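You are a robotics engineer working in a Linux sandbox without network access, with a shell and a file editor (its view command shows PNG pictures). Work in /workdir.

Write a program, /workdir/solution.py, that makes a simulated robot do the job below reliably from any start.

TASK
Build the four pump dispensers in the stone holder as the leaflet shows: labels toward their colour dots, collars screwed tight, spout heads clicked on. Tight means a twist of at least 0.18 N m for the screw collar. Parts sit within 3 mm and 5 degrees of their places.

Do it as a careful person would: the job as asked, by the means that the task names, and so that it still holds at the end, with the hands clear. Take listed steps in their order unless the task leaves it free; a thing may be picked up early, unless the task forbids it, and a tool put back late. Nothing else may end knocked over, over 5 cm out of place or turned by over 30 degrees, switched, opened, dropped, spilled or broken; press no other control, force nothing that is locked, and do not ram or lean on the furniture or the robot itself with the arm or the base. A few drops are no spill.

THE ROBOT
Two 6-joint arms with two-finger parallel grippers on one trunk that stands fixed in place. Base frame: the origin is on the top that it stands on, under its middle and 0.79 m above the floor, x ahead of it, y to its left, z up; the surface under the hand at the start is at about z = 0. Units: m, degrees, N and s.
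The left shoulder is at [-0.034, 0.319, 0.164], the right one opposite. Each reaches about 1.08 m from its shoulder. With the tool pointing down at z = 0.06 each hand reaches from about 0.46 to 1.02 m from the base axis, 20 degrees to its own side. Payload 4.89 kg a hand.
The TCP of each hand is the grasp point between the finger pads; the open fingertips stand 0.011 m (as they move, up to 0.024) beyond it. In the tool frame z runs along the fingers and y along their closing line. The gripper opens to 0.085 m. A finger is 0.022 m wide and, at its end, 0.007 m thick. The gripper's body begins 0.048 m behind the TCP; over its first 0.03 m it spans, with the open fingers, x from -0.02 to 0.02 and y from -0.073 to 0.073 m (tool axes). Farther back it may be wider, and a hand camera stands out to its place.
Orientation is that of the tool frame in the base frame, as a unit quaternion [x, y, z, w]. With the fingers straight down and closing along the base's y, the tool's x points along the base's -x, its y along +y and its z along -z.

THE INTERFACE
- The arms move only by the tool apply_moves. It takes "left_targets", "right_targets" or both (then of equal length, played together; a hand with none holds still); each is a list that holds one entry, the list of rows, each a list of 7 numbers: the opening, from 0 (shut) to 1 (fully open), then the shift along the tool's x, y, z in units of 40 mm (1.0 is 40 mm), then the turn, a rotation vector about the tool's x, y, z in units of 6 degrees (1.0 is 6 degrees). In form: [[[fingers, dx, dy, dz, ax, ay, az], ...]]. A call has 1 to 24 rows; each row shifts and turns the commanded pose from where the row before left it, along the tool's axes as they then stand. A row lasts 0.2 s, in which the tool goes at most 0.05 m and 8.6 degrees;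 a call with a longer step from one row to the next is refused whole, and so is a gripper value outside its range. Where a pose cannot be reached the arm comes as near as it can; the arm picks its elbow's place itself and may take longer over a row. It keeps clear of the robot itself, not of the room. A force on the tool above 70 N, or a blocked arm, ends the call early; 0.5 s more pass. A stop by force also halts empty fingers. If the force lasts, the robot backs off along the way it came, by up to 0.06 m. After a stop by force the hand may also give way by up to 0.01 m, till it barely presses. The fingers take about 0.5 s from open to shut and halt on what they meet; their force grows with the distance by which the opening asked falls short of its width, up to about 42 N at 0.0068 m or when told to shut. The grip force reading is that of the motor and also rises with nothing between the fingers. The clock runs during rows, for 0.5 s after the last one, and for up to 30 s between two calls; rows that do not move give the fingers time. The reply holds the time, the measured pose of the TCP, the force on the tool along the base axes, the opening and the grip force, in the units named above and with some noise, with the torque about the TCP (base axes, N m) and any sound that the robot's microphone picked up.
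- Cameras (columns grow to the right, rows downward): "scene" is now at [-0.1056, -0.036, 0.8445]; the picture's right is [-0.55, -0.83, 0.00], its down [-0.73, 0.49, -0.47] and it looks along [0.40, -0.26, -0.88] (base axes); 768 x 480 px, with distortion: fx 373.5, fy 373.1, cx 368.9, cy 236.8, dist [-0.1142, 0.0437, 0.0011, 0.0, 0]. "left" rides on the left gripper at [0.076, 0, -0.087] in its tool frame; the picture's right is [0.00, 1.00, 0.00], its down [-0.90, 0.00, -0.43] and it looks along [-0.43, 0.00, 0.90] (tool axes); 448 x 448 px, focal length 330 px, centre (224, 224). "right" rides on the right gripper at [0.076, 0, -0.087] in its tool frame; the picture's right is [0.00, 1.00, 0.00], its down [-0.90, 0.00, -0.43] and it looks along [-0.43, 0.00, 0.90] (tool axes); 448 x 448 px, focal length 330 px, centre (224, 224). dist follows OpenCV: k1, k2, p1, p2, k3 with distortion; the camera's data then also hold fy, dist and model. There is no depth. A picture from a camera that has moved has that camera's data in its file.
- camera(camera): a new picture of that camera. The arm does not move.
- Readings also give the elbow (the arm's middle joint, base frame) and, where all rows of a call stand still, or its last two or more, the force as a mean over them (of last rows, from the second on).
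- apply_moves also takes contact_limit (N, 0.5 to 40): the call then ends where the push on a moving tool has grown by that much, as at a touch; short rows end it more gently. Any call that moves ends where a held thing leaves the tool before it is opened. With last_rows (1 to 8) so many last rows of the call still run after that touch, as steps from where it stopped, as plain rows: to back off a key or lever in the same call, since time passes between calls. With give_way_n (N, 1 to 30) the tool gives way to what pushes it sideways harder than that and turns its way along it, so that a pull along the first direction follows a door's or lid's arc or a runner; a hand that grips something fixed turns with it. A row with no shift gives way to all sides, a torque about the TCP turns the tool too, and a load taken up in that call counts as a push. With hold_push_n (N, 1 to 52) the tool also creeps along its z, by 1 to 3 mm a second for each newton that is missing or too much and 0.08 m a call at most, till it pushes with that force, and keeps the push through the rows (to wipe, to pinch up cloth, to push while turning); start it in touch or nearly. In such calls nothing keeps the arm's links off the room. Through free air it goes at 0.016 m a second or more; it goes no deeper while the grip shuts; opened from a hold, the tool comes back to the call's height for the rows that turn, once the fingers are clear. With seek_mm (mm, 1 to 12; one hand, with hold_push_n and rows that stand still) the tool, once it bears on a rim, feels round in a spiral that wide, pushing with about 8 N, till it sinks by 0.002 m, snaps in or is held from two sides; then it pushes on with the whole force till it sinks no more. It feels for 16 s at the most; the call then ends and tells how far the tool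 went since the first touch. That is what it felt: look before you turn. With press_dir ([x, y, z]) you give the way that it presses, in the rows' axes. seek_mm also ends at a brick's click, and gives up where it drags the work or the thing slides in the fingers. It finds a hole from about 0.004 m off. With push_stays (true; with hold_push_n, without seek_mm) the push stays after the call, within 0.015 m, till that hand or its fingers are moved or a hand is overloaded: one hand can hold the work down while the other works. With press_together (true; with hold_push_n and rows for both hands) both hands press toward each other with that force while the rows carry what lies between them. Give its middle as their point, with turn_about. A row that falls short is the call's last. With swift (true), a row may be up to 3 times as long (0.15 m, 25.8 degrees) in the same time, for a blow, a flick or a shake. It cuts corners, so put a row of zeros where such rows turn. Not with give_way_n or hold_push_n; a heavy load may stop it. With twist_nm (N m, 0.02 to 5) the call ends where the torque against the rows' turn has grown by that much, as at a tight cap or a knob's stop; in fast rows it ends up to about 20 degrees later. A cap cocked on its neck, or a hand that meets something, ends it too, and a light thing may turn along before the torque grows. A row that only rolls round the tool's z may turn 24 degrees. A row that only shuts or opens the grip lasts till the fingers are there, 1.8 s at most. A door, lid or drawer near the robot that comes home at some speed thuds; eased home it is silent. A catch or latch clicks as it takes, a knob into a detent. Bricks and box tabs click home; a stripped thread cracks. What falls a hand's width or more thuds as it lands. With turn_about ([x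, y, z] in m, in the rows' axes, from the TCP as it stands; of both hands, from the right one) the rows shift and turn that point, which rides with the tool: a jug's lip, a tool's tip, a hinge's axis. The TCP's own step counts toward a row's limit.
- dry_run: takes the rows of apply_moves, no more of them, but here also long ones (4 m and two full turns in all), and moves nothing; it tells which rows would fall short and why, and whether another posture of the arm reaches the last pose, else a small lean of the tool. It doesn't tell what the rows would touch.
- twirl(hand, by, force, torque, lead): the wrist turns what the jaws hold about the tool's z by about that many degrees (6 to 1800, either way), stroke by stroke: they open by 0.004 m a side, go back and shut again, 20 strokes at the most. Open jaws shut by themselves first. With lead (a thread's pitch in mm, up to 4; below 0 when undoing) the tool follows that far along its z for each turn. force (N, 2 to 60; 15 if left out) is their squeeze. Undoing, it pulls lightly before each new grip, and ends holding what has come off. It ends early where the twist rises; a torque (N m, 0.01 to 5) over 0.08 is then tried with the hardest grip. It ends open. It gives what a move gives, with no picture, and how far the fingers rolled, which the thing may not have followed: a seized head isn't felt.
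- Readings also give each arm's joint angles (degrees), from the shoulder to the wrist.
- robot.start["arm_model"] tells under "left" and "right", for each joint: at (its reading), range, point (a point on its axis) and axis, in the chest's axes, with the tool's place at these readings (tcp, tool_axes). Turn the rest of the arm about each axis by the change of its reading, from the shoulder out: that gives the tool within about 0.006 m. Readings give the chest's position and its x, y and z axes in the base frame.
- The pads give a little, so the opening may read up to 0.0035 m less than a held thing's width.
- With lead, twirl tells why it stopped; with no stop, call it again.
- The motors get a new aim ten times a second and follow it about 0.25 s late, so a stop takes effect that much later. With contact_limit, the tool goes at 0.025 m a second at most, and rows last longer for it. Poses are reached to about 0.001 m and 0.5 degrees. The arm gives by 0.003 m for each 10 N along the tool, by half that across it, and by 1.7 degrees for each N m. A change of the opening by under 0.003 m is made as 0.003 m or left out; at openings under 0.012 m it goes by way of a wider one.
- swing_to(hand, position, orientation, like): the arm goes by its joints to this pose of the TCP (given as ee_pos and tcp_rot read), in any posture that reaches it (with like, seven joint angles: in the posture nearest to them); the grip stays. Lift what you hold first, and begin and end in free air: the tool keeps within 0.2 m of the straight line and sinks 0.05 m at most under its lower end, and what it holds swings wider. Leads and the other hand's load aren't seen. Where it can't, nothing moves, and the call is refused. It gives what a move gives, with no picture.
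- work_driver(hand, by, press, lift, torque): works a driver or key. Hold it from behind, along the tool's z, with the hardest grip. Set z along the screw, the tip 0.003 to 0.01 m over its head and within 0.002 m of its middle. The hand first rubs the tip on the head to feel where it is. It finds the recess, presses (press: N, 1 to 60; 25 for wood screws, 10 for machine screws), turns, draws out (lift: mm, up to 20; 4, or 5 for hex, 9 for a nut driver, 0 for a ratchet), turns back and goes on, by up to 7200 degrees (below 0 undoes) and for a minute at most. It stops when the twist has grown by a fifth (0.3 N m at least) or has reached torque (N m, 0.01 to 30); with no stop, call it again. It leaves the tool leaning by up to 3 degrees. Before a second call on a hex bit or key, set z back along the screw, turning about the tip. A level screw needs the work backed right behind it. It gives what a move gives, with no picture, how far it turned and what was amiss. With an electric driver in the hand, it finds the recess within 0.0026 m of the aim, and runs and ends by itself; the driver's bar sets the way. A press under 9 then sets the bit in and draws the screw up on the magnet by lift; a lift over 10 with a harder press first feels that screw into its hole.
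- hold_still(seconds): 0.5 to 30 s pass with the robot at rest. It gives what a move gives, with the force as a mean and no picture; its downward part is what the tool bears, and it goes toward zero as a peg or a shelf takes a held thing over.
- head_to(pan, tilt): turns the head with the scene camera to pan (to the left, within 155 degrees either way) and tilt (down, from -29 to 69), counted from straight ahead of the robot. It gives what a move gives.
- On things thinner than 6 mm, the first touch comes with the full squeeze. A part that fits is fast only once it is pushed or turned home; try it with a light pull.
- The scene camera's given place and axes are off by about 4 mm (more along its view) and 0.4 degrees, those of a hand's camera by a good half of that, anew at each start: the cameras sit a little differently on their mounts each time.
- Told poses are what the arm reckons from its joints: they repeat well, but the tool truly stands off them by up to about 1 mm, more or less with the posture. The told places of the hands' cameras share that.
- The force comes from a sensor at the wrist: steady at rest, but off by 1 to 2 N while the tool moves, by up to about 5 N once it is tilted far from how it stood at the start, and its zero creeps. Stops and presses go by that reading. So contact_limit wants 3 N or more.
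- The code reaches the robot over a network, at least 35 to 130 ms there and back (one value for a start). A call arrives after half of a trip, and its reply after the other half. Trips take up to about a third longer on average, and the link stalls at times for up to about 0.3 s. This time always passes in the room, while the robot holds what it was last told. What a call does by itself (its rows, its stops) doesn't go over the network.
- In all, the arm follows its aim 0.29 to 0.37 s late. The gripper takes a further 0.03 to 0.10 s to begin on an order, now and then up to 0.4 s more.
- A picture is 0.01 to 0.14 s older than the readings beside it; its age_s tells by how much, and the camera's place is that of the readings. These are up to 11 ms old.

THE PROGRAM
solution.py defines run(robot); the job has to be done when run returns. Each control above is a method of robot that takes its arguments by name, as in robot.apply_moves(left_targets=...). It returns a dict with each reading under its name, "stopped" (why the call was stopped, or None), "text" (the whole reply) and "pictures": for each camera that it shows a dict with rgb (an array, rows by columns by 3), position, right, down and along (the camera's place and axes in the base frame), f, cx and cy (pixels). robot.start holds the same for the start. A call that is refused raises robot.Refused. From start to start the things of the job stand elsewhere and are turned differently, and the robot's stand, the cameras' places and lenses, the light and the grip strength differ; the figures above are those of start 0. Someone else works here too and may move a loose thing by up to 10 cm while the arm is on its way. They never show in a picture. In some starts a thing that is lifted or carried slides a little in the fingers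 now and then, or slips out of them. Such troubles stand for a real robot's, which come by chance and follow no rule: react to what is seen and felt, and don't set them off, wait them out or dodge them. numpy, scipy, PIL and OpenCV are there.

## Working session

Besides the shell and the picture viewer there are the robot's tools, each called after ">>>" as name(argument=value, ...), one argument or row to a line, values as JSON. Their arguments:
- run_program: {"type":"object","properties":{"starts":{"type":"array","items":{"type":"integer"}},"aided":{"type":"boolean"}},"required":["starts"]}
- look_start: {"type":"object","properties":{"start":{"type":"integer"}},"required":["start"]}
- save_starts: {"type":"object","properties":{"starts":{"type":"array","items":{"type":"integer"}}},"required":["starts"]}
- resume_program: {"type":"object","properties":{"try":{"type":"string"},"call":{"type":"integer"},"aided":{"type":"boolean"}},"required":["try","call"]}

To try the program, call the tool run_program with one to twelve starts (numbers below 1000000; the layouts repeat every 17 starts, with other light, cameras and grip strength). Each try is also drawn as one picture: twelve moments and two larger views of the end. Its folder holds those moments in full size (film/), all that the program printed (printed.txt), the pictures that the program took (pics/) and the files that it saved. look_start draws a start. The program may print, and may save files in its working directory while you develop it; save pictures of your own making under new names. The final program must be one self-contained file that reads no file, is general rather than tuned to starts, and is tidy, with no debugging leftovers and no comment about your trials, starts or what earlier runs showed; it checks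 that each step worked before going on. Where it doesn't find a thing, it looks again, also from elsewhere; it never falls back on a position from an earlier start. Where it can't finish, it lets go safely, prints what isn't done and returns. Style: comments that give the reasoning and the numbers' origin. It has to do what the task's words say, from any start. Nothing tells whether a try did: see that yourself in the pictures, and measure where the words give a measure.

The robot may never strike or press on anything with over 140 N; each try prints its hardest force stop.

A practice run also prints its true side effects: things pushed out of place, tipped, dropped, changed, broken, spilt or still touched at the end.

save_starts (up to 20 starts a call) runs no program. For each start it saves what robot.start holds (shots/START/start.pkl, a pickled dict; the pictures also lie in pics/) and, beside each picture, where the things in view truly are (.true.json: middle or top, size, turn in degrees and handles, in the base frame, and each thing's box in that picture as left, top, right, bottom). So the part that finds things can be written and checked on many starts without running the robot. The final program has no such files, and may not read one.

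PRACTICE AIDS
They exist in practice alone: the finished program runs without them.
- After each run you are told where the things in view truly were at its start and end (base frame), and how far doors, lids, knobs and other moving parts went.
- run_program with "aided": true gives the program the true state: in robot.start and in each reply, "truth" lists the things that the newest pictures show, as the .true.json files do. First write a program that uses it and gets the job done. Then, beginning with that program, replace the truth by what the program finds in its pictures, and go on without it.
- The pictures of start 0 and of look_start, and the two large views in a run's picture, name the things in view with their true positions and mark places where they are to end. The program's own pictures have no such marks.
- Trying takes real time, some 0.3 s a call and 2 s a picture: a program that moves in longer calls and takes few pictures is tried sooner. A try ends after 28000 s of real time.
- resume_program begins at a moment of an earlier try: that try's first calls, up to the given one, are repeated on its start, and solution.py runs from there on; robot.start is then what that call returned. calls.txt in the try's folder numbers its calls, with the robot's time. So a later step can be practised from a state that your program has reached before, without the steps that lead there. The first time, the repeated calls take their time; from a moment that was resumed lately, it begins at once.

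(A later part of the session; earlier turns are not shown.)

```bash
cd /workdir; ls; cat dev/mk.sh; wc -l src/*; ls runs 2>/dev/null | tail; ls tries 2>/dev/null | tail
```

```text
__pycache__
dev
pics
runs
shots
solution.py
src
src_v1
src_v2
src_v3
src_v4
src_v5
src_v6
start0
tmp
#!/bin/bash
# mk.sh [extra files]: builds solution.py from src plus the given development files
cd /workdir; cat src/[a-f]_*.py "$@" > solution.py; python3 -m py_compile solution.py && echo built
   156 src/a_geometry.py
   248 src/b_room.py
   212 src/c_things.py
   466 src/d_eyes.py
   470 src/e_job.py
   510 src/f_steps.py
  2062 total
030_start17
030_start19
031_start1
031_start10
032_start1
032_start15
033_start15
033_start5
034_start16
034_start3
```

```bash
cd /workdir; cat src/a_*.py src/b_*.py
```

```text
import copy
import functools

import numpy as np
import cv2
from scipy.ndimage import maximum_filter, minimum_filter
from scipy.optimize import linear_sum_assignment
from scipy.spatial.transform import Rotation

UP = np.array([0.0, 0.0, 1.0])


class Trouble(Exception):
    """A step did not work out as it should."""


class Missing(Trouble):
    """A part is no longer where it was thought to be."""

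    def __init__(self, thing, text):
        super().__init__(text)
        self.thing = thing


def turn(axis, degrees):
    """Rotation matrices about "x", "y" or "z", one for each of the angles."""
    i, j = {"x": (1, 2), "y": (2, 0), "z": (0, 1)}[axis]
    angle = np.radians(degrees)
    m = np.zeros(np.shape(angle) + (3, 3))
    m[..., 3 - i - j, 3 - i - j] = 1
    m[..., i, i] = m[..., j, j] = np.cos(angle)
    m[..., j, i] = np.sin(angle)
    m[..., i, j] = -m[..., j, i]
    return m


def wrap(degrees, period=360):
    return (degrees + period / 2) % period - period / 2


def bearing(v):
    return np.degrees(np.arctan2(v[..., 1], v[..., 0]))


def unit(v):
    return v / np.maximum(np.linalg.norm(v, axis=-1, keepdims=True), 1e-12)


def transposed(m):
    return np.swapaxes(m, -1, -2)


def apply(m, v):
    return (m @ np.asarray(v, float)[..., None])[..., 0]


def grid(*axes):
    """All combinations of the given values, as one flat array for each axis."""
    return [a.ravel() for a in np.meshgrid(*axes, indexing="ij")]


# ---------------------------------------------------------------------------------------------
# The arms. Lengths and joint ranges are those of robot.start["arm_model"]. The left arm is the
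# mirror image of the right one. Joints: base, shoulder, elbow and three of the wrist (degrees).
# ---------------------------------------------------------------------------------------------
SHOULDER = np.array([0.06, -0.42, 0.164])   # where the right arm's first two axes cross
UPPER_ARM, FOREARM, WRIST, TOOL = 0.425, 0.392, 0.100, 0.242
UPPER_SIDE, FORE_SIDE, WRIST_SIDE = 0.138, 0.007, 0.134   # offsets from the arm's plane
# The joint ranges, less a few degrees. The elbow and the second wrist joint also stay off their
# straight positions, where small steps of the tool would ask for large ones of the joints.
JOINT_MIN = np.array([-166, -92, 12, -60, 25, -171])
JOINT_MAX = np.array([166, 108, 160, 268, 155, 171])
DOWN = np.diag([-1.0, 1.0, -1.0])
MIRROR = {"right": np.eye(3), "left": np.diag([1.0, -1.0, 1.0])}


def pointing(heading, lean=0.0):
    """The tool pointing down with its camera toward heading; with lean the wrist falls back,
    away from the camera's side. The fingers always close along a level line."""
    return turn("z", heading - 180.0) @ DOWN @ turn("y", lean)


def forward(hand, q):
    """The corners of the arm from the shoulder to the TCP, and the tool's axes."""
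    q = np.asarray(q, float)
    side = np.array([0.0, 1.0, 0.0])
    pitch = turn("y", q[..., 1] + q[..., 2] - q[..., 3])
    axes = pitch @ turn("x", 90 - q[..., 4]) @ DOWN @ turn("z", q[..., 5])
    elbow = UPPER_ARM * turn("y", q[..., 1])[..., 2]
    wrist = elbow + FOREARM * turn("y", q[..., 1] + q[..., 2])[..., 2]
    centre = wrist + WRIST_SIDE * side + WRIST * pitch[..., 0]
    corners = np.stack([0 * elbow, 0 * elbow + UPPER_SIDE * side, elbow + UPPER_SIDE * side,
                        elbow + FORE_SIDE * side, wrist + FORE_SIDE * side,
                        wrist + WRIST_SIDE * side, centre, centre + TOOL * axes[..., 2]], -2)
    base, m = turn("z", q[..., 0]), MIRROR[hand]
    return (corners @ transposed(base) + SHOULDER) @ m, m @ base @ axes @ m


def inverse(hand, p, axes):
    """The elbow-up joint angles for these tool poses; NaN where there are none."""
    m = MIRROR[hand]
    p, axes = np.asarray(p, float) @ m, m @ axes @ m
    centre = p - TOOL * axes[..., 2] - SHOULDER
    with np.errstate(invalid="ignore", divide="ignore"):
        q0 = bearing(centre) - np.degrees(np.arcsin(WRIST_SIDE / np.hypot(centre[..., 0], centre[..., 1])))
        back = turn("z", -q0)
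        centre, axes = apply(back, centre), back @ axes
        roll = np.degrees(np.arcsin(axes[..., 1, 2]))
        pitch = np.degrees(np.arctan2(-axes[..., 0, 2], -axes[..., 2, 2]))
        q5 = bearing((transposed(turn("y", pitch) @ turn("x", roll) @ DOWN) @ axes)[..., 0])
        wrist = centre - WRIST * turn("y", pitch)[..., 0]
        bend = np.arccos((wrist[..., 0] ** 2 + wrist[..., 2] ** 2 - UPPER_ARM ** 2 - FOREARM ** 2)
                         / (2 * UPPER_ARM * FOREARM))
    q1 = np.degrees(np.arctan2(wrist[..., 0], wrist[..., 2])
                    - np.arctan2(FOREARM * np.sin(bend), UPPER_ARM + FOREARM * np.cos(bend)))
    q2 = np.degrees(bend)
    return np.stack([wrap(q0), q1, q2, wrap(q1 + q2 - pitch - 104) + 104, 90 - roll, q5], -1)


def fingertip(width):
    """How far the fingertips stand beyond the TCP: they swing on 60 mm links, from the given
    0.011 m when open to 0.024 m when nearly shut."""
    return np.sqrt(0.060 ** 2 - (width / 2 - 0.005) ** 2) - 0.0358


def hand_balls(width):
    """Balls (x, y, z, radius; tool frame) that cover a hand: the two fingers first."""
    tip, half = fingertip(width), width / 2
    finger = [(x, half + 0.004, tip - 0.004, 0.004) for x in (-0.007, 0, 0.007)]
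    finger += [(x, half + 0.006, tip - 0.015, 0.006) for x in (-0.005, 0.005)]
    finger += [(0, half + 0.010, tip - 0.030, 0.011), (0, half + 0.016, tip - 0.048, 0.017)]
    knuckle = [(0, 0.042 + half / 3, -0.066, 0.020), (0, 0.022, -0.070, 0.022)]
    mirrored = lambda balls: balls + [(x, -y, z, r) for x, y, z, r in balls]
    body = [(0, 0, -0.100, 0.040), (0, 0, -0.135, 0.040), (-0.040, 0, -0.095, 0.026),
            (0.050, 0, -0.110, 0.015), (0.082, 0, -0.100, 0.024)]   # the last: bracket and camera
    return np.array(mirrored(finger) + mirrored(knuckle) + body)


FINGER_BALLS = 14
# Balls along the links: from corner, to corner, radius, places between the two corners.
LINKS = [(0, 1, 0.062, (0.5, 0.96)),                        # shoulder housing
         (1, 2, 0.063, (-0.047,)),                          # its heel, 0.02 m past the axis
         (1, 2, 0.055, np.linspace(0.1, 0.9, 8)),           # upper arm
         (2, 3, 0.064, (0, 0.5, 1)),                        # elbow
         (3, 4, 0.045, np.linspace(0.12, 0.9, 9)),          # forearm
         (4, 5, 0.048, (0, 0.5, 1)), (5, 6, 0.048, (-0.2, 0.5, 1)), (6, 7, 0.045, (-0.1, 0.17, 0.33))]
LINK_OF_BALL = np.array([k for k, link in enumerate(LINKS) for _ in link[3]])
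LINK_RADII = np.array([LINKS[k][2] for k in LINK_OF_BALL])
LINK_WEIGHTS = np.array([(1 - t) * np.eye(8)[a] + t * np.eye(8)[b] for a, b, _, ts in LINKS for t in ts])


def robot_balls(hand, q, tool_balls):
    """Centres (for each posture) and radii of the balls that cover an arm and its hand."""
    corners, axes = forward(hand, q)
    at_tool = corners[..., 7:, :] + tool_balls[:, :3] @ transposed(axes)
    return np.concatenate([LINK_WEIGHTS @ corners, at_tool], -2), np.append(LINK_RADII, tool_balls[:, 3])


# ---------------------------------------------------------------------------------------------
# The room, as far as the arms must keep off it, and paths through it.
# ---------------------------------------------------------------------------------------------
def block(middle, half_x, half_y, top, yaw=0.0, corner=0.0, bottom=-1.0):
    """An upright prism with rounded corners."""
    return (middle[0], middle[1], np.cos(np.radians(yaw)), np.sin(np.radians(yaw)),
            half_x, half_y, corner, bottom, top)


def post(middle, radius, top, bottom=-1.0):
    return block(middle, radius, radius, top, corner=radius, bottom=bottom)


def distances(points, blocks):
    """Signed distance from each point to the nearest of the blocks."""
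    if not len(blocks):
        return np.ones(points.shape[:-1])
    x, y, c, s, half_x, half_y, corner, bottom, top = np.array(blocks, np.float32).T[..., None]
    outside = lambda a, b: (np.sqrt(np.maximum(a, 0) ** 2 + np.maximum(b, 0) ** 2)
                            + np.minimum(np.maximum(a, b), 0))
    nearest = []
    # In batches that fit the processor's cache.
    for px, py, z in np.array_split(points.reshape(-1, 3).T.astype(np.float32, "C"), points.size * len(blocks) // 60000 + 1, 1):
        dx, dy = px - x, py - y
        a, b = abs(c * dx + s * dy) - half_x + corner, abs(c * dy - s * dx) - half_y + corner
        nearest.append(outside(outside(a, b) - corner, np.maximum(bottom - z, z - top)).min(0))
    return np.concatenate(nearest).reshape(points.shape[:-1])


def gaps(centres, radii, other_centres, other_radii):
    """The narrowest gap between two sets of balls."""
    squares = ((centres ** 2).sum(-1)[..., None] + (other_centres ** 2).sum(-1)[..., None, :]
               - 2 * centres @ transposed(other_centres))
    return (np.sqrt(np.maximum(squares, 0)) - radii[:, None] - other_radii).min((-1, -2))


# The far side of the bench holds the leaflet, which leans back from x = 0.47 m, and other
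# people's bottles, up to 0.27 m high; the wall comes at 0.69 m. All of it is taken as one stair.
BACKDROP = [block((x + 1, 0), 1, 3, top) for x, top in
            ((0.475, 0.06), (0.505, 0.21), (0.550, 0.285), (0.660, 2.0))]
RIM = 0.016       # clears the rim of a tray
CLUTTER = 0.055   # trays, the rack, a brush, a pack of wipes: only fingers go lower than this
CEILING = 0.115   # no loose part is higher, wherever somebody may have put it since we looked
# Out of the other arm's way: the left arm over its own side, the right one upright and turned back.
PARKED = {"left": np.array([-8.0, -20, 110, 90, 90, 0]), "right": np.array([160.0, 5, 25, 30, 90, 0])}
OTHER = {"left": "right", "right": "left"}


class Room:
    def __init__(self, scene_camera, arms):
        self.arms = arms
        # The robot refuses to come nearer than about 0.1 m to the axis of a base.
        self.bases = {hand: [post(SHOULDER @ m, 0.100, 0.12), post(SHOULDER @ m, 0.088, 0.245)]
                      for hand, m in MIRROR.items()}
        self.fixed = BACKDROP + [post((0, 0), 0.055, 0.17)]
        for t in np.linspace(0, 1, 6):   # the mast, up to the scene camera
            p = (1 - t) * np.array([-0.02, 0, 0.22]) + t * scene_camera
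            self.fixed.append(post(p, 0.05 + 0.02 * t, p[2] + 0.08, p[2] - 0.08))
        self.random = np.random.default_rng(0)

    def all_fixed(self):
        return self.fixed + sum(self.bases.values(), [])

    def leeway(self, hand, q, tool_balls, blocks, other_q, level=CEILING):
        """By how much (m) each posture clears everything, beyond the margins; below 0 it is out.
        All stays above the level; in close work, under the ceiling, the fingers may go lower."""
        shape, q, close = np.shape(q)[:-1], np.reshape(q, (-1, 6)), level < CEILING
        with np.errstate(invalid="ignore"):
            valid = np.all((q >= JOINT_MIN) & (q <= JOINT_MAX), -1)
        result, q = np.full(len(q), -1.0), q[valid]
        centres, radii = robot_balls(hand, q, tool_balls)
        link = np.append(LINK_OF_BALL, np.full(len(tool_balls), len(LINKS)))
        finger = np.isin(np.arange(len(link)), len(LINK_OF_BALL) + np.arange(FINGER_BALLS))
        shoulder, upper, fore, wrist, tool = link < 2, link < 3, link == 4, link > 4, link == len(LINKS)
        margin = np.where(shoulder, 0.003, np.where(finger, 0.0015, 0.006) if close else 0.012)
        reaching = finger & close
        floor = np.where(shoulder | reaching, -1, level)
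        other = robot_balls(OTHER[hand], other_q, hand_balls(0.085))
        # With the wrist over the base's own offset circle, the base would have to whip round.
        corners = forward(hand, q)[0]
        off_axis = np.linalg.norm((corners[:, 6] - corners[:, 0])[:, :2], axis=-1)
        # Where the robot has held the arm back from its own body, stay 15 degrees away.
        off_refused = abs(q[:, None] - self.arms[hand].refused).max(-1).min(-1, initial=180)
        result[valid] = np.min([
            (distances(centres, blocks) - radii - margin).min(-1),
            (distances(centres[:, ~reaching], self.fixed) - radii[~reaching] - 0.003).min(-1),
            (distances(centres, self.bases[OTHER[hand]]) - radii - 0.001).min(-1),
            (distances(centres[:, wrist], self.bases[hand]) - radii[wrist] - 0.003).min(-1),
            (centres[..., 2] - radii - floor).min(-1),
            gaps(centres, radii, *other) - 0.025,
            gaps(centres[:, wrist], radii[wrist], centres[:, upper], radii[upper]) - 0.022,
            gaps(centres[:, tool], radii[tool], centres[:, fore], radii[fore]) - 0.010,
            off_axis - 0.160, 0.0005 * (off_refused - 15)], 0)
        return result.reshape(shape)

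    def path(self, hand, start, goal, tool_balls, blocks, other_q):
        """Postures from start to goal with clear joint-linear moves between them, or None."""
        leeway = lambda q: self.leeway(hand, q, tool_balls, blocks, other_q)
        # An arm that stands a little too near something may still leave.
        allowed = max(min(leeway(start), 0) - 0.002, -0.05)
        length = lambda a, b: np.abs((b - a) * [0.8, 0.8, 0.5, 0.3, 0.3, 0.1]).sum(-1)

        def clear(a, b):
            way = np.linspace(a, b, int(length(a, b) / 1.2) + 2)   # steps of about 0.02 m
            need = allowed * np.clip(1 - length(start, way) / 15, 0, 1) - 0.002
            return all((leeway(way[part]) >= need[part]).all() for part in (np.s_[::5], np.s_[:]))

        if clear(start, goal):
            return [start, goal]
        # The shoulder housing turns with the base: what stands in its way bars every path.
        housing = robot_balls(hand, np.linspace(start, goal, 60), tool_balls)[0][:, LINK_OF_BALL.searchsorted(1) - 1]
        if (distances(housing, blocks) < LINK_RADII[0]).any():
            return None
        # Try random stops on the way, the least roundabout first, and stops with the arm drawn in.
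        vias = start + self.random.uniform(-0.1, 1.1, (300, 1)) * (goal - start)
        change = self.random.normal(0, 1, (300, 3)) * [12, 25, 35] * self.random.uniform(0.2, 1, (300, 1))
        vias[:, :3] += change
        vias[:, 3] += change[:, 1] + change[:, 2]   # keeps the tool's lean
        vias[:, 5] = start[5] + self.random.uniform(0, 1, 300) * (goal[5] - start[5])
        vias = vias[leeway(vias) > 0.005]
        vias = list(vias[np.argsort(length(start, vias) + length(vias, goal))])
        drawn_in = [np.array([q[0], -24, 54, 30, 90, 0]) for q in (start, goal)]
        from_start, to_goal = [], []
        for batch in (vias[:12], drawn_in, vias[12:60]):
            pairs = []
            for via in batch:
                first, last = clear(start, via), clear(via, goal)
                if first and last:
                    return [start, via, goal]
                pairs += [(via, b) for b in to_goal if first] + [(a, via) for a in from_start if last]
                from_start += [via] * first
                to_goal += [via] * last
            pairs.sort(key=lambda w: length(start, w[0]) + length(*w) + length(w[1], goal))
            for a, b in pairs[:40]:
                if clear(a, b):
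                    return [start, a, b, goal]
        return None


class Arm:
    """One arm: its readings and its simple moves."""
    FULL = 0.085   # the gripper's widest opening

    def __init__(self, robot, hand):
        self.robot, self.hand = robot, hand
        self.opening = self.FULL          # as last asked
        self.load = None                  # the thing in the fingers, in the tool's frame
        self.refused = np.zeros((0, 6))   # postures from which it would not go on
        self.read(robot.start)

    def read(self, reply):
        reading = lambda name: np.array(reply[f"{self.hand}_{name}"], float)
        self.p, self.axes = reading("ee_pos"), Rotation.from_quat(reading("tcp_rot")).as_matrix()
        self.q = np.delete(reading("joint angles"), 2)   # the third of the seven is a dummy
        self.width, self.force, self.torque = float(reading("gripper_width")), reading("wrist_force"), reading("moment")
        self.reply = reply

    def rows(self, points, axes, opening=None):
        """Rows that lead from the measured pose through these poses."""
        points, axes = np.vstack([self.p, points]), np.concatenate([[self.axes], axes])
        back = transposed(axes[:-1])
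        shifts = apply(back, np.diff(points, axis=0)) / 0.04
        turns = Rotation.from_matrix(back @ axes[1:]).as_rotvec(degrees=True) / 6
        fingers = np.full(len(shifts), (self.opening if opening is None else opening) / self.FULL)
        return np.column_stack([fingers, shifts, turns]).tolist()

    def still(self, count=1, opening=None):
        return [[(self.opening if opening is None else opening) / self.FULL] + [0.0] * 6] * count

    def play(self, rows, **options):
        self.opening = rows[-1][0] * self.FULL
        self.read(self.robot.apply_moves(**{f"{self.hand}_targets": [rows]}, **options))
        if "would meet" in self.reply["text"]:
            self.refused = np.vstack([self.refused, self.q])

    def grip(self, opening):
        self.play(self.still(1, opening))
        return self.width

    def stopped(self):
        """Whether the last move was cut short; if the load has left the fingers, says so instead."""
        stop = bool(self.reply["stopped"])
        # Fingers that have begun to close may yet have it by a thinner part; a pump's stem is 8 mm.
        if self.load and self.width < GRIP[self.load.kind][0] - 0.003 and self.grip(0) < 0.004:
            lost, self.load = self.load.carried_by(self.p, self.axes), None
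            raise Missing(lost, f"a {lost.kind} slipped out of the fingers")
        return stop

    def rows_to(self, p, axes, step, opening=None):
        swing = Rotation.from_matrix(self.axes.T @ axes).as_rotvec()
        count = int(max(np.linalg.norm(p - self.p) / step, np.degrees(np.linalg.norm(swing)) / 7.5)) + 1
        t = np.arange(1, count + 1)[:, None] / count
        return self.rows(self.p + t * (p - self.p), self.axes @ Rotation.from_rotvec(t * swing).as_matrix(), opening)

    def move(self, rows):
        """Plays rows through free air, where nothing should stop them."""
        self.play(rows)
        if self.stopped():
            raise Trouble(f"the {self.hand} arm was stopped: {self.reply['stopped']}")

    def line(self, p, axes=None, step=0.035, opening=None):
        """Goes straight to a pose; the last row lets the arm, which lags, come to rest."""
        rows = self.rows_to(p, self.axes if axes is None else axes, step, opening) + self.still(1, opening)
        for i in range(0, len(rows), 24):
            self.move(rows[i:i + 24])

    def feel(self, p, axes, force, opening=None):
        """Goes slowly toward a pose; tells whether it met this force on the way."""
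        step = max(0.005, np.linalg.norm(p - self.p) / 22)
        self.play(self.rows_to(p, axes, step, opening) + self.still(1, opening), contact_limit=force)
        return self.stopped()

    def approach(self, p, axes, opening=None):
        """Goes down among things to a pose, ready to stop at a touch, and takes out what error is left."""
        if self.feel(p, axes, 8, opening):
            raise Trouble(f"the {self.hand} hand met something on its way down")
        if np.linalg.norm(self.p - p) > 0.003:
            raise Trouble(f"the {self.hand} arm does not get where it should")
        if np.linalg.norm(self.p - p) > 0.0004:
            self.line(p, axes)

    def seek(self, force):
        """Bearing on a rim, feels round for the hole and pushes down into it."""
        self.play(self.still(2), hold_push_n=force, seek_mm=3, press_dir=(-UP @ self.axes).tolist())
        self.stopped()

    def follow(self, path, opening=None):
        """Follows joint-linear moves by rows of at most 0.04 m and 7.5 degrees."""
        way = np.concatenate([np.linspace(a, b, 100) for a, b in zip(path, path[1:])])
        corners, axes = forward(self.hand, way)
        shift = np.linalg.norm(np.diff(corners[:, 7], axis=0), axis=-1)
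        swing = np.degrees(Rotation.from_matrix(transposed(axes[:-1]) @ axes[1:]).magnitude())
        done = np.append(0, np.cumsum(np.maximum(shift / 0.04, swing / 7.5) + 1e-6))
        marks = np.append(np.linspace(0, done[-1], int(done[-1]) + 2)[1:], done[-1])   # the last twice: to rest
        corners, axes = forward(self.hand, np.column_stack([np.interp(marks, done, q) for q in way.T]))
        for i in range(0, len(marks), 24):
            self.move(self.rows(corners[i:i + 24, 7], axes[i:i + 24], opening))

    def twirl(self, **options):
        self.read(self.robot.twirl(hand=self.hand, **options))
        self.opening = self.width

    def swing(self, q):
        corners, axes = forward(self.hand, q)
        self.read(self.robot.swing_to(hand=self.hand, position=corners[7].tolist(), like=np.insert(q, 2, 0).tolist(),
                                      orientation=Rotation.from_matrix(axes).as_quat().tolist()))
```

```bash
cd /workdir; cat src/c_*.py; head -c 14000 src/d_*.py
```

```text
# ---------------------------------------------------------------------------------------------
# The parts of the set, as measured in close pictures (m). Each has its origin in the middle of
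# its foot, z up, and its front (dots, label, spout) toward its own -y.
# ---------------------------------------------------------------------------------------------
POCKET_X = (-0.102, -0.034, 0.034, 0.102)
POCKET_FLOOR, HOLDER_TOP, DOT_Y = 0.010, 0.032, -0.033
HEIGHT = {"holder": HOLDER_TOP, "bottle": 0.093, "pump": 0.102, "collar": 0.017, "head": 0.020}
# Height of a part's foot over the bottle's foot when it is home.
HOME = {"bottle": 0.0, "pump": 0.023, "collar": 0.081, "head": 0.1125}
UNSCREWED = 0.0085                             # how much higher a collar lies before it is screwed on
STEPS = ("bottle", "pump", "collar", "head")   # the leaflet's order
ROUND, SMALL = ("pump", "collar"), ("collar", "head")
# Width between the pads, opening to come down with, and the height over the part's foot that the
# pads stay above: a bottle is held by its upper body, a pump by the boss over its flange.
GRIP = {"bottle": (0.044, 0.060, 0.048), "pump": (0.0135, 0.034, 0.0735),
        "collar": (0.030, 0.046, 0.003), "head": (0.020, 0.036, 0.003)}
TRAY = 0.006                                   # height of a tray's floor
AXIS = (0, 0)


def ring(radius, z, middle=AXIS):
    """A circle on a level face: a hole's rim or a dot."""
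    return post(middle, radius, z, z), "t"


# Each shape is a list of blocks, with those of their edges that show in a picture:
# t the top rim, o only so much of it as is outline, b the bottom rim, s the outline of the sides.
SHAPES = {
    "holder": [(block(AXIS, 0.140, 0.043, HOLDER_TOP, 0, 0.005, 0), "t")]
              + [(block((x, 0), 0.0246, 0.0246, HOLDER_TOP, 0, 0.008, HOLDER_TOP), "t") for x in POCKET_X]
              + [ring(0.0058, HOLDER_TOP, (x, DOT_Y)) for x in POCKET_X],
    "bottle": [(block(AXIS, 0.0218, 0.0218, 0.074, 0, 0.0058, 0), "bs"),
               (block(AXIS, 0.0211, 0.0211, 0.076, 0, 0.007, 0.074), "o"),
               (post(AXIS, 0.0111, 0.093, 0.076), "ts"), ring(0.0089, 0.093)],
    "pump": [(post(AXIS, 0.0025, 0.036, 0), "bs"), (post(AXIS, 0.005, 0.0455, 0.036), ""),        # tube, cone
             (post(AXIS, 0.0074, 0.0693, 0.0455), "bs"), (post(AXIS, 0.0116, 0.072, 0.0693), "tb"),   # body, flange
             (post(AXIS, 0.0067, 0.0826, 0.072), "os"),                                           # boss
             (post(AXIS, 0.004, 0.100, 0.0826), "s"), (post(AXIS, 0.0033, 0.1017, 0.100), "o")],  # stem
    "collar": [(post(AXIS, 0.0151, 0.0142, 0), "obs"), (post(AXIS, 0.01425, 0.017, 0.0142), "t"),
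               ring(0.0073, 0.017), ring(0.012, 0)],
    "head": [(post(AXIS, 0.0099, 0.019, 0.001), "s"), (post(AXIS, 0.0091, 0.020, 0.019), "t"),
             (post(AXIS, 0.0091, 0.001, 0), "b"), ring(0.0045, 0),
             (block((0, -0.0197), 0.0036, 0.0102, 0.018, 0, 0.001, 0.0135), "obs")],
    # The light grey sides of the two open finger pads, in the tool's frame.
    "pads": [(block((0.011, y), 0.00005, 0.00255, 0.0078, 0, 0, -0.0263), "tbs") for y in (-0.04685, 0.04685)]}
# Balls (x, y, z, radius) that cover a part that is carried or lies on its side.
BALLS = {"bottle": [(x, y, z, 0.019) for x in (-0.008, 0.008) for y in (-0.008, 0.008) for z in (0.019, 0.05)],
         "pump": [(0, 0, z, r) for z, r in ((0.003, 0.003), (0.014, 0.005), (0.028, 0.006), (0.045, 0.009), (0.065, 0.012))],
         "collar": [(0, 0, 0.015, 0.017)],
         "head": [(0, 0, 0.012, 0.012), (0, -0.022, 0.014, 0.009)]}


@functools.lru_cache(None)
def outline(solid):
    """Points around a block, a millimetre apart or 120 in all, the outward directions there, and
    the closed line that they lie on."""
    x, y, _, _, half_x, half_y, corner, _, _ = solid
    angle = np.radians(np.add.outer([0, 90, 180, 270], np.linspace(0, 90, 10)).ravel())
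    centres = np.repeat([[1, 1], [-1, 1], [-1, -1], [1, -1]], 10, 0) * [half_x - corner, half_y - corner]
    loop = centres + corner * np.column_stack([np.cos(angle), np.sin(angle)]) + [x, y]
    loop, angle = np.vstack([loop, loop[:1]]), np.append(angle, 2 * np.pi)
    length = np.append(0, np.cumsum(np.linalg.norm(np.diff(loop, axis=0), axis=1)))
    count = min(int(length[-1] / 0.001) + 1, 120)
    marks = (np.arange(count) + 0.5) * length[-1] / count
    angle, zero = np.interp(marks, length, angle), np.zeros(count)
    return (np.column_stack([np.interp(marks, length, c) for c in loop.T] + [zero]),
            np.column_stack([np.cos(angle), np.sin(angle), zero]), loop)


def pinch_depth(kind):
    """How far beyond the TCP the pads pinch a part: 6 mm from their tips."""
    return fingertip(GRIP[kind][0]) - 0.006


def hand_shape(width):
    """What the hand's camera sees of the fingers, in the tool's frame."""
    tip, half, shape = fingertip(width), width / 2, []
    for side in (-1, 1):
        shape += [(block((0, side * (half + 0.0037)), 0.011, 0.0037, tip - 0.001, 0, 0, tip - 0.0375), ""),
                  (block((0, side * (half + 0.011)), 0.007, 0.004, tip - 0.009, 0, 0, tip - 0.040), ""),
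                  (block((0, side * (half + 0.030)), 0.014, 0.026, tip - 0.039, 0, 0, -0.080), "")]
    return shape + [(block(AXIS, 0.020, 0.040, -0.054, 0, 0, -0.080), "")]


class Thing:
    def __init__(self, kind, p, yaw=0.0, axes=None):
        self.kind, self.p = kind, np.array(p, float)
        self.axes = turn("z", yaw) if axes is None else axes
        self.pocket = None              # of a part that is in the holder, or is to go there
        self.colour = None              # of a bottle
        self.faced = kind != "bottle"   # whether we know which side is its front
        self.shape = SHAPES.get(kind)
        self.fallen = False             # unless it plainly stands on the bench, a tray or the rack
        self.barred = ()                # headings at which the fingers met something beside it
        self.score, self.count = 0.0, 0   # the share of its edge points that the pictures showed, of so many

    @property
    def yaw(self):
        return bearing(self.axes[:, 0])

    @property
    def upright(self):
        return self.axes[2, 2] > 0.97

    @property
    def lying(self):
        """A stout part that only leans, by up to 40 degrees, can be taken like one that stands."""
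        return abs(self.axes[2, 2]) < (0.97 if self.kind == "pump" else 0.77)

    @property
    def inverted(self):
        return self.axes[2, 2] < 0 and not self.lying

    @property
    def direction(self):
        """Its yaw if it stands; else the bearing of its axis, or of a bottle's most upright side."""
        if self.lying and self.kind == "bottle":
            return bearing(self.axes[:, abs(self.axes[2, :2]).argmin()]) + 90
        return bearing(self.axes[:, 2]) if self.lying else self.yaw

    @property
    def corners(self):
        return self.p + np.vstack([outline(b)[0] + z * UP for b, _ in SHAPES[self.kind] for z in b[7:]]) @ self.axes.T

    @property
    def floor(self):
        return self.corners[:, 2].min()

    @property
    def top(self):
        return self.corners[:, 2].max()

    @property
    def middle(self):
        return self.at(0, 0, HEIGHT.get(self.kind, 0) / 2)

    def at(self, x, y, z):
        return self.p + self.axes @ (x, y, z)

    def moved(self, p, axes):
        """A copy of this thing in another pose."""
        other = copy.copy(self)
        other.p, other.axes = np.array(p, float), axes
        return other

    def turned(self, swing=np.eye(3), shift=0.0):
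        """A copy, turned about its middle and shifted."""
        return self.moved(self.middle + shift + swing @ (self.p - self.middle), swing @ self.axes)

    def levelled(self):
        """A copy, tipped onto the nearest face that it can rest on."""
        up = self.axes[2]
        sides = np.vstack([np.eye(3)[:2], -np.eye(3)[:2]]) if self.kind == "bottle" else [unit(up * [1, 1, 0]), -UP]
        faces = np.vstack([UP, sides])[self.kind == "pump":]
        return self.turned(Rotation.align_vectors(UP, self.axes @ faces[(faces @ up).argmax()])[0].as_matrix())

    def carried_by(self, p, axes):
        """From a tool's frame to the room."""
        return self.moved(p + axes @ self.p, axes @ self.axes)

    def seen_from(self, p, axes):
        """From the room to a tool's frame."""
        return self.moved(axes.T @ (self.p - p), axes.T @ self.axes)

    def depth(self, points):
        """How deep these points lie inside it; below 0 outside."""
        return -distances((points - self.p) @ self.axes, [b for b, _ in self.shape if b[8] > b[7]])

    def overlaps(self, other):
        """Whether the two would stand in one another."""
        return other.depth(np.array([self.middle, self.at(0, 0, 0.85 * HEIGHT[self.kind])])).max() > -0.005

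    def blocks(self):
        """The room that it takes."""
        if not self.upright:
            balls = [(self.at(x, y, z), r) for x, y, z, r in BALLS[self.kind]]
            return [post(p, r, p[2] + r) for p, r in balls]
        return [block(self.at(x, y, 0), half_x, half_y, self.p[2] + top, self.yaw, corner, self.p[2] + bottom)
                for (x, y, _, _, half_x, half_y, corner, bottom, top), _ in self.shape if top > bottom]


def rest_poses(kind, fallen=False):
    """The ways in which a thing stands, or all those in which it may rest after a fall, with its
    middle over the origin. Its floor is put halfway between the bench and a tray."""
    # Tilt, turn about its own axis, height of its middle, and the turn after which it looks the same.
    ways = {"holder": [(0, 0, 0.013, 180)],
            "bottle": [(0, 0, 0.0465, 90), (90, 0, 0.022, 360)],
            "pump": [(0, 0, 0.057, 1), (82.5, 0, 0.009, 360), (104, 0, 0.0165, 360)],   # on its tube or its stem
            "collar": [(0, 0, 0.0085, 1), (180, 0, 0.0085, 1), (90, 0, 0.015, 180)],
            "head": [(0, 0, 0.010, 360), (180, 0, 0.010, 360), (90, 78, 0.010, 360), (90, -78, 0.010, 360)]}[kind]
    poses = []
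    for tilt, roll, height, span in ways if fallen else ways[:1]:
        for yaw in np.arange(0, span, 4 if kind == "holder" else 5 if kind == "pump" else 10):
            axes = turn("z", yaw) @ turn("x", tilt) @ turn("z", roll)
            poses.append(Thing(kind, (height + TRAY / 2) * UP - HEIGHT[kind] / 2 * axes[:, 2], axes=axes))
            poses[-1].fallen = fallen
            if kind == "pump" and tilt == 0:   # the rack hides its tube
                poses[-1].shape = SHAPES[kind][2:]
    return poses


def any_poses(kind):
    """A part turned every way, with its middle at the origin; a long one in finer steps."""
    count, rolls = {"bottle": (160, (0, 30, 60)), "pump": (400, (0,)), "collar": (90, (0,)), "head": (50, range(0, 360, 30))}[kind]
    k, rolls = grid(np.arange(count), rolls)
    tilts = np.degrees(np.arccos(1 - 2 * k / (count - 1)))   # a spiral that covers the sphere evenly
    poses = [Thing(kind, -HEIGHT[kind] / 2 * axes[:, 2], axes=axes) for axes in turn("z", 137.5 * k) @ turn("x", tilts) @ turn("z", rolls)]
    for pose in poses:
        pose.fallen = True
    return [pose for pose in poses if kind != "bottle" or pose.axes[2, 2] > -0.6]


# ---------------------------------------------------------------------------------------------
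# Seeing. A part is found and measured by laying the edges of its shape over those of pictures.
# ---------------------------------------------------------------------------------------------
CAMERA_PLACE = np.array([0.076, 0.0, -0.087])                              # as given, tool frame
CAMERA_AXES = turn("y", -25.5) @ np.array([[0, -1, 0], [1, 0, 0], [0, 0, 1.0]])   # right, down, along
# A thing is there if this share of its edges is. Clutter mimics a small shape more easily than a big one.
SURE = {"holder": 0.3, "bottle": 0.45, "pump": 0.48, "collar": 0.48, "head": 0.48}
CLEAR_EDGE = 0.06   # change of brightness per pixel, as a share of it, that counts as a full edge
# Spots on each thing that are dark or pale in any light: holes, black and white plastic, stone.
TONES = {"holder": ("pale", [(x, y, HOLDER_TOP) for x in (-0.068, 0, 0.068) for y in (-0.03, 0.03)]),
         "bottle": ("dark", [(0, 0, 0.093)]), "pump": ("pale", [(0, 0, 0.072), (0, 0, 0.095)]),
         "collar": ("dark", [(0, 0, 0.015)]), "head": ("dark", [(0, 0, 0.012), (0, -0.022, 0.016)])}
SIGHT = np.append([0.0015, 0.003, 0.005, 0.008], np.arange(0.012, 0.16, 0.005))   # steps along a ray


def shape_edges(shape, eye):
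    """Points on the edges of a shape as seen from the eye, and the edges' directions."""
    points, directions = [], []
    for solid, shown in shape:
        around, outward, loop = outline(solid)
        bottom, top = solid[7:]
        facing = ((eye - around) * outward).sum(1) > 0
        for letter, z, part in (("t", top, np.s_[:]), ("b", bottom, np.s_[:]), ("o", top, facing != (eye[2] > top))):
            if letter in shown:
                points.append(around[part] + z * UP)
                directions.append(np.cross(UP, outward[part]))
        if "s" in shown and facing.any():
            off = wrap(bearing(loop - eye[:2]) - bearing(solid[:2] - eye[:2]))
            heights = np.arange(bottom + 0.001, top - 0.0005, 0.001)
            for x, y in loop[[off.argmin(), off.argmax()]]:
                points.append([x, y, 0] + np.outer(heights, UP))
                directions.append(np.tile(UP, (len(heights), 1)))
    return np.vstack(points), np.vstack(directions)


class View:
    """What a hand's camera has in sight from p; hand lists the fingers and their load."""

    def __init__(self, data, p, axes, hand):
        self.f, self.centre, self.size = data["f"], np.array([data["cx"], data["cy"]]), len(data["rgb"])
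        self.p, self.axes, self.hand = p, axes, hand

    def project(self, points):
        v = (points - self.p) @ self.axes
        return self.centre - 0.5 + self.f * v[..., :2] / np.maximum(v[..., 2:], 0.01)

    def pixels(self, points):
        """Rows and columns; what lies outside the picture comes to its border, which is not free."""
        pixels = np.rint(self.project(points)).clip(0, self.size - 1).astype(int)
        return pixels[..., 1], pixels[..., 0]

    def faces(self, thing):
        """Whether the thing is in the picture or near its border."""
        return abs(self.project(thing.middle) - self.centre).max() < 0.75 * self.size

    def shows(self, points, things, framed=True):
        """Which of the points lie in the picture with none of the things in front of them."""
        pixels = self.project(points)
        shown = ((pixels > 4) & (pixels < self.size - 5)).all(-1) | (not framed)
        sight = unit(self.p - points)
        far = shown & framed & (np.linalg.norm(self.p - points, axis=-1) > 0.24)   # their rays end before the hand
        if far.any():
            shown[far] = self.free[self.pixels(points[far])]
        for thing in things:
            if shown.any():
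                ray = points[shown, None] + SIGHT[:, None] * sight[shown, None]
                shown[shown] = thing.depth(ray).max(-1) < 0.0002
        return shown

    def free(self):
        """Where the camera sees past the hand, worked out for squares of four pixels."""
        v, u = grid(*[np.arange(2.0, self.size, 4)] * 2)
        rays = unit(np.column_stack([u - self.centre[0], v - self.centre[1], 0 * u + self.f])) @ self.axes.T
        return self.shows(self.p + 0.19 * rays, self.hand).reshape(self.size // 4, -1).repeat(4, 0).repeat(4, 1)

    def edges(self, thing, others, spacing=2.0, framed=True):
        """The thing's edge points in sight, about so many pixels apart, and their normals in
        the picture."""
        points, directions = shape_edges(thing.shape, (self.p - thing.p) @ thing.axes)
        points, directions = thing.p + points @ thing.axes.T, directions @ thing.axes.T
        pixels = self.project(points)
        steps = np.minimum(np.linalg.norm(np.diff(pixels, axis=0), axis=1), spacing)
        keep = np.diff(np.append(0, np.cumsum(steps)) // spacing, prepend=-1) > 0
        keep[keep] = self.shows(points[keep], [thing] + near(thing, others), framed)
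        # Rims that are seen edge-on fall onto one line, which is to count once.
        keep = np.flatnonzero(keep)[np.unique(pixels[keep] // spacing @ [1, 10000], return_index=True)[1]]
        along = unit(self.project(points[keep] + 0.0001 * directions[keep]) - pixels[keep])
        return points[keep], along[:, ::-1] * [1, -1]


class Picture(View):
    def __init__(self, data, p, axes, hand):
        super().__init__(data, p, axes, hand)
        self.rgb = data["rgb"].astype(np.float32)
        smooth = cv2.GaussianBlur(self.rgb, (0, 0), 0.7)
        self.slopes = [cv2.Scharr(smooth, -1, *d, scale=1 / 32) for d in ((1, 0), (0, 1))]
        # Edges are judged against the brightness around them; the added share keeps grain out.
        self.level = cv2.GaussianBlur(self.rgb.mean(-1), (0, 0), 3) + 0.25 * np.median(self.rgb.mean(-1)) + 4
        self.maps = {}

    def bench(self):
        """How bright the bench is, which fills most of the picture."""
        return np.median(self.rgb.max(-1)[self.free])

    def tones(self):
        """Where the picture is dark and where it is pale."""
        smooth = cv2.blur(self.rgb, (3, 3))
        most, least = smooth.max(-1), smooth.min(-1)
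        return {"dark": minimum_filter(most, 5) < 0.65 * self.bench,
                "pale": maximum_filter((least > 0.6 * self.bench) & (least > 0.65 * most), 5)}

    @staticmethod
    def sample(image, pixels, smooth=cv2.INTER_LINEAR):
        flat = pixels.reshape(len(pixels), -1, 2).astype(np.float32)
        values = cv2.remap(image, flat, None, smooth, borderMode=cv2.BORDER_REPLICATE)
        return values.reshape(pixels.shape[:-1] + image.shape[2:])

    @staticmethod
    def strength(dx, dy, nx, ny):
        """How strongly the colours change along a normal, and along it only."""
        size = lambda v: np.sqrt((v * v).mean(-1))
        return size(dx * nx + dy * ny) - 0.7 * size(dx * ny - dy * nx)

    def without(self, things):
        """A copy in which the edges of these things are wiped out, so that they mislead no search."""
        keep = np.ones(self.rgb.shape[:2], np.float32)
        for thing in (t for t in things if t.kind in SHAPES and self.faces(t)):
            keep[self.pixels(self.edges(thing, things, 1.0)[0])] = 0
        other = copy.copy(self)
        other.slopes, other.maps = [slope * minimum_filter(keep, 4)[..., None] for slope in self.slopes], {}
        return other

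    def edge_maps(self, slack):
        """For eight directions, how clear an edge there is within so many pixels."""
        if slack not in self.maps:
            angles = np.arange(8, dtype=np.float32) * np.pi / 8
            maps = np.array([self.strength(*self.slopes, np.cos(a), np.sin(a)) / self.level for a in angles])
            maps = maximum_filter(np.clip(maps / CLEAR_EDGE, 0, 1), (1, 2 * slack + 1, 2 * slack + 1))
            self.maps[slack] = maps - 0.5 * np.roll(maps, 4, 0)   # print has edges every way
        return self.maps[slack]

    def nearest_edges(self, points, normals, reach):
        """For each point, the offset (pixels) along its normal to the best edge, and how clear it is."""
        offsets = np.arange(-reach, reach + 0.1, 0.25)
        pixels = self.project(points)
        line = pixels[:, None] + offsets[:, None] * normals[:, None]
        dx, dy = (self.sample(slope, line, cv2.INTER_CUBIC) for slope in self.slopes)
        strength = self.strength(dx, dy, normals[:, None, :1], normals[:, None, 1:])
        strength = strength / self.sample(self.level, pixels)[:, None] / CLEAR_EDGE
        before, here, after = strength[:, :-2], strength[:, 1:-1], strength[:, 2:]
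        peaks = np.where((here >= before) & (here > after), np.maximum(here, 0), 0)
        best = np.arange(len(points)), (np.sqrt(peaks) * (1 - 0.6 * (offsets[1:-1] / reach) ** 2)).argmax(1)
        bend = np.maximum(2 * here[best] - before[best] - after[best], 1e-6)
        between = np.clip(0.5 * (after[best] - before[best]) / bend, -0.5, 0.5)
        return offsets[1:-1][best[1]] + 0.25 * between, np.minimum(peaks[best], 1)

    def share_of(self, thing, others):
        """The share of the thing's edges that the picture shows where they should be, and how many
        points that rests on. Their worst direction counts half: a straight line fits anything."""
        points, normals = self.edges(thing, others + self.hand)
        if len(points) < 12:
            return 0.0, 0
        offsets, clear = self.nearest_edges(points, normals, 2.5)
        found = clear * (abs(offsets) < 1.25)
        across = np.cos(np.radians(bearing(normals)[:, None] - np.arange(0, 180, 15))) ** 4
        return np.sqrt(found.mean() * (found @ across / (across.sum(0) + 0.5)).min()), len(points)

    def colours_at(self, points, thing, others):
        """The colours of those points on a thing that are in sight."""
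        return self.rgb[self.pixels(points[self.shows(points, [thing] + near(thing, others) + self.hand)])]


def near(thing, others):
    """Those of the others that are near enough to hide some of the thing."""
    span = lambda t: 0.14 if t.kind in ("holder", "rack", "hand") else 0.07
    return [t for t in others if np.linalg.norm((t.p - thing.p)[:2]) < span(t) + span(thing)]


def fit(thing, pictures, others, spread, frame=np.eye(3), pivot=None, reaches=(3, 2.5, 2, 1.5, 1.5)):
    """The thing, moved till its edges lie on those in the pictures. spread tells how far off it
    may be: three shifts (m) and three turns (degrees) along the frame's axes. An edge is looked
    for within reach (pixels), which narrows from round to round."""
    spread = np.append(spread[:3], np.radians(spread[3:]))
    pivot = thing.middle if pivot is None else pivot
    change, first = np.zeros(6), thing
    for reach in reaches:
        slopes, offsets, weights = [], [], []
        for picture in pictures:
            points, normals = picture.edges(thing, others + picture.hand)
            if len(points):
                offset, clear = picture.nearest_edges(points, normals, reach)
                arms = points - pivot - frame @ change[:3]
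                moves = [np.broadcast_to(a, arms.shape) for a in frame.T] + [np.cross(a, arms) for a in frame.T]
                shifts = picture.project(points + 1e-5 * np.array(moves)) - picture.project(points)
                slopes.append((shifts * normals).sum(-1).T / 1e-5)
                offsets.append(offset)
                weights.append(clear)
        if sum(map(len, offsets)) < 12:
            return None
        slopes, offsets, clear = np.vstack(slopes) * spread, np.concatenate(offsets), np.concatenate(weights)
        step, prior = np.zeros(6), change / np.maximum(spread, 1e-9)
        for _ in range(6):   # neighbouring points err alike: four of them weigh as one of 0.5 pixels
            weight = clear / (1 + ((offsets - slopes @ step) / (0.4 * reach)) ** 2) ** 2
            step = np.linalg.solve(slopes.T * weight @ slopes + np.eye(6), slopes.T @ (weight * offsets) - prior)
        change = change + step * spread
        swing = Rotation.from_rotvec(frame @ change[3:]).as_matrix()
        thing = first.moved(pivot + frame @ change[:3] + swing @ (first.p - pivot), swing @ first.axes)
    shares, counts = np.array([picture.share_of(thing, others) for picture in pictures]).T
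    thing.score, thing.count = shares @ counts / max(counts.sum(), 1), counts.sum()
    return thing


def match(thing, pictures, others, shifts, slack, held=False):
    """How well the pictures show the thing, give or take slack (m), at each of these shifts from
    where it is; from 0 to 1."""
    found, looked, most = np.zeros(len(shifts)), 0, 12
    for picture in (picture for picture in pictures if picture.faces(thing)):
        blur = int(np.clip(np.rint(slack * picture.f / np.linalg.norm(thing.middle - picture.p) - 0.5), 1, 5))
        points, normals = picture.edges(thing, others + picture.hand * held, 1.5 + blur, framed=False)
        v, u = picture.pixels(points + shifts[:, None])
        shown = np.ones(v.shape, bool) if held else picture.free[v, u]
        directions = np.rint(bearing(normals) / 22.5).astype(int) % 8
        found += (picture.edge_maps(blur)[directions, v, u] * shown).sum(1)
        looked, most = looked + shown.sum(1), max(most, len(points))
    return found / np.maximum(looked, 0.7 * most)   # a glimpse of a corner is not enough


def has_tones(thing, picture, shifts):
    """Whether the picture shows the thing's place, at each shift, and is as dark or pale there
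    as the thing would make it."""
    tone, spots = TONES[thing.kind]
    if thing.kind in ("bottle", "collar") and thing.lying:   # its dark hole only shows from above
        return picture.free[picture.pixels(thing.middle + shifts)]
    pixels = [picture.pixels(thing.at(*spot) + shifts) for spot in spots]
    shown, fits = np.array([picture.free[at] for at in pixels]), np.array([picture.tones[tone][at] for
```

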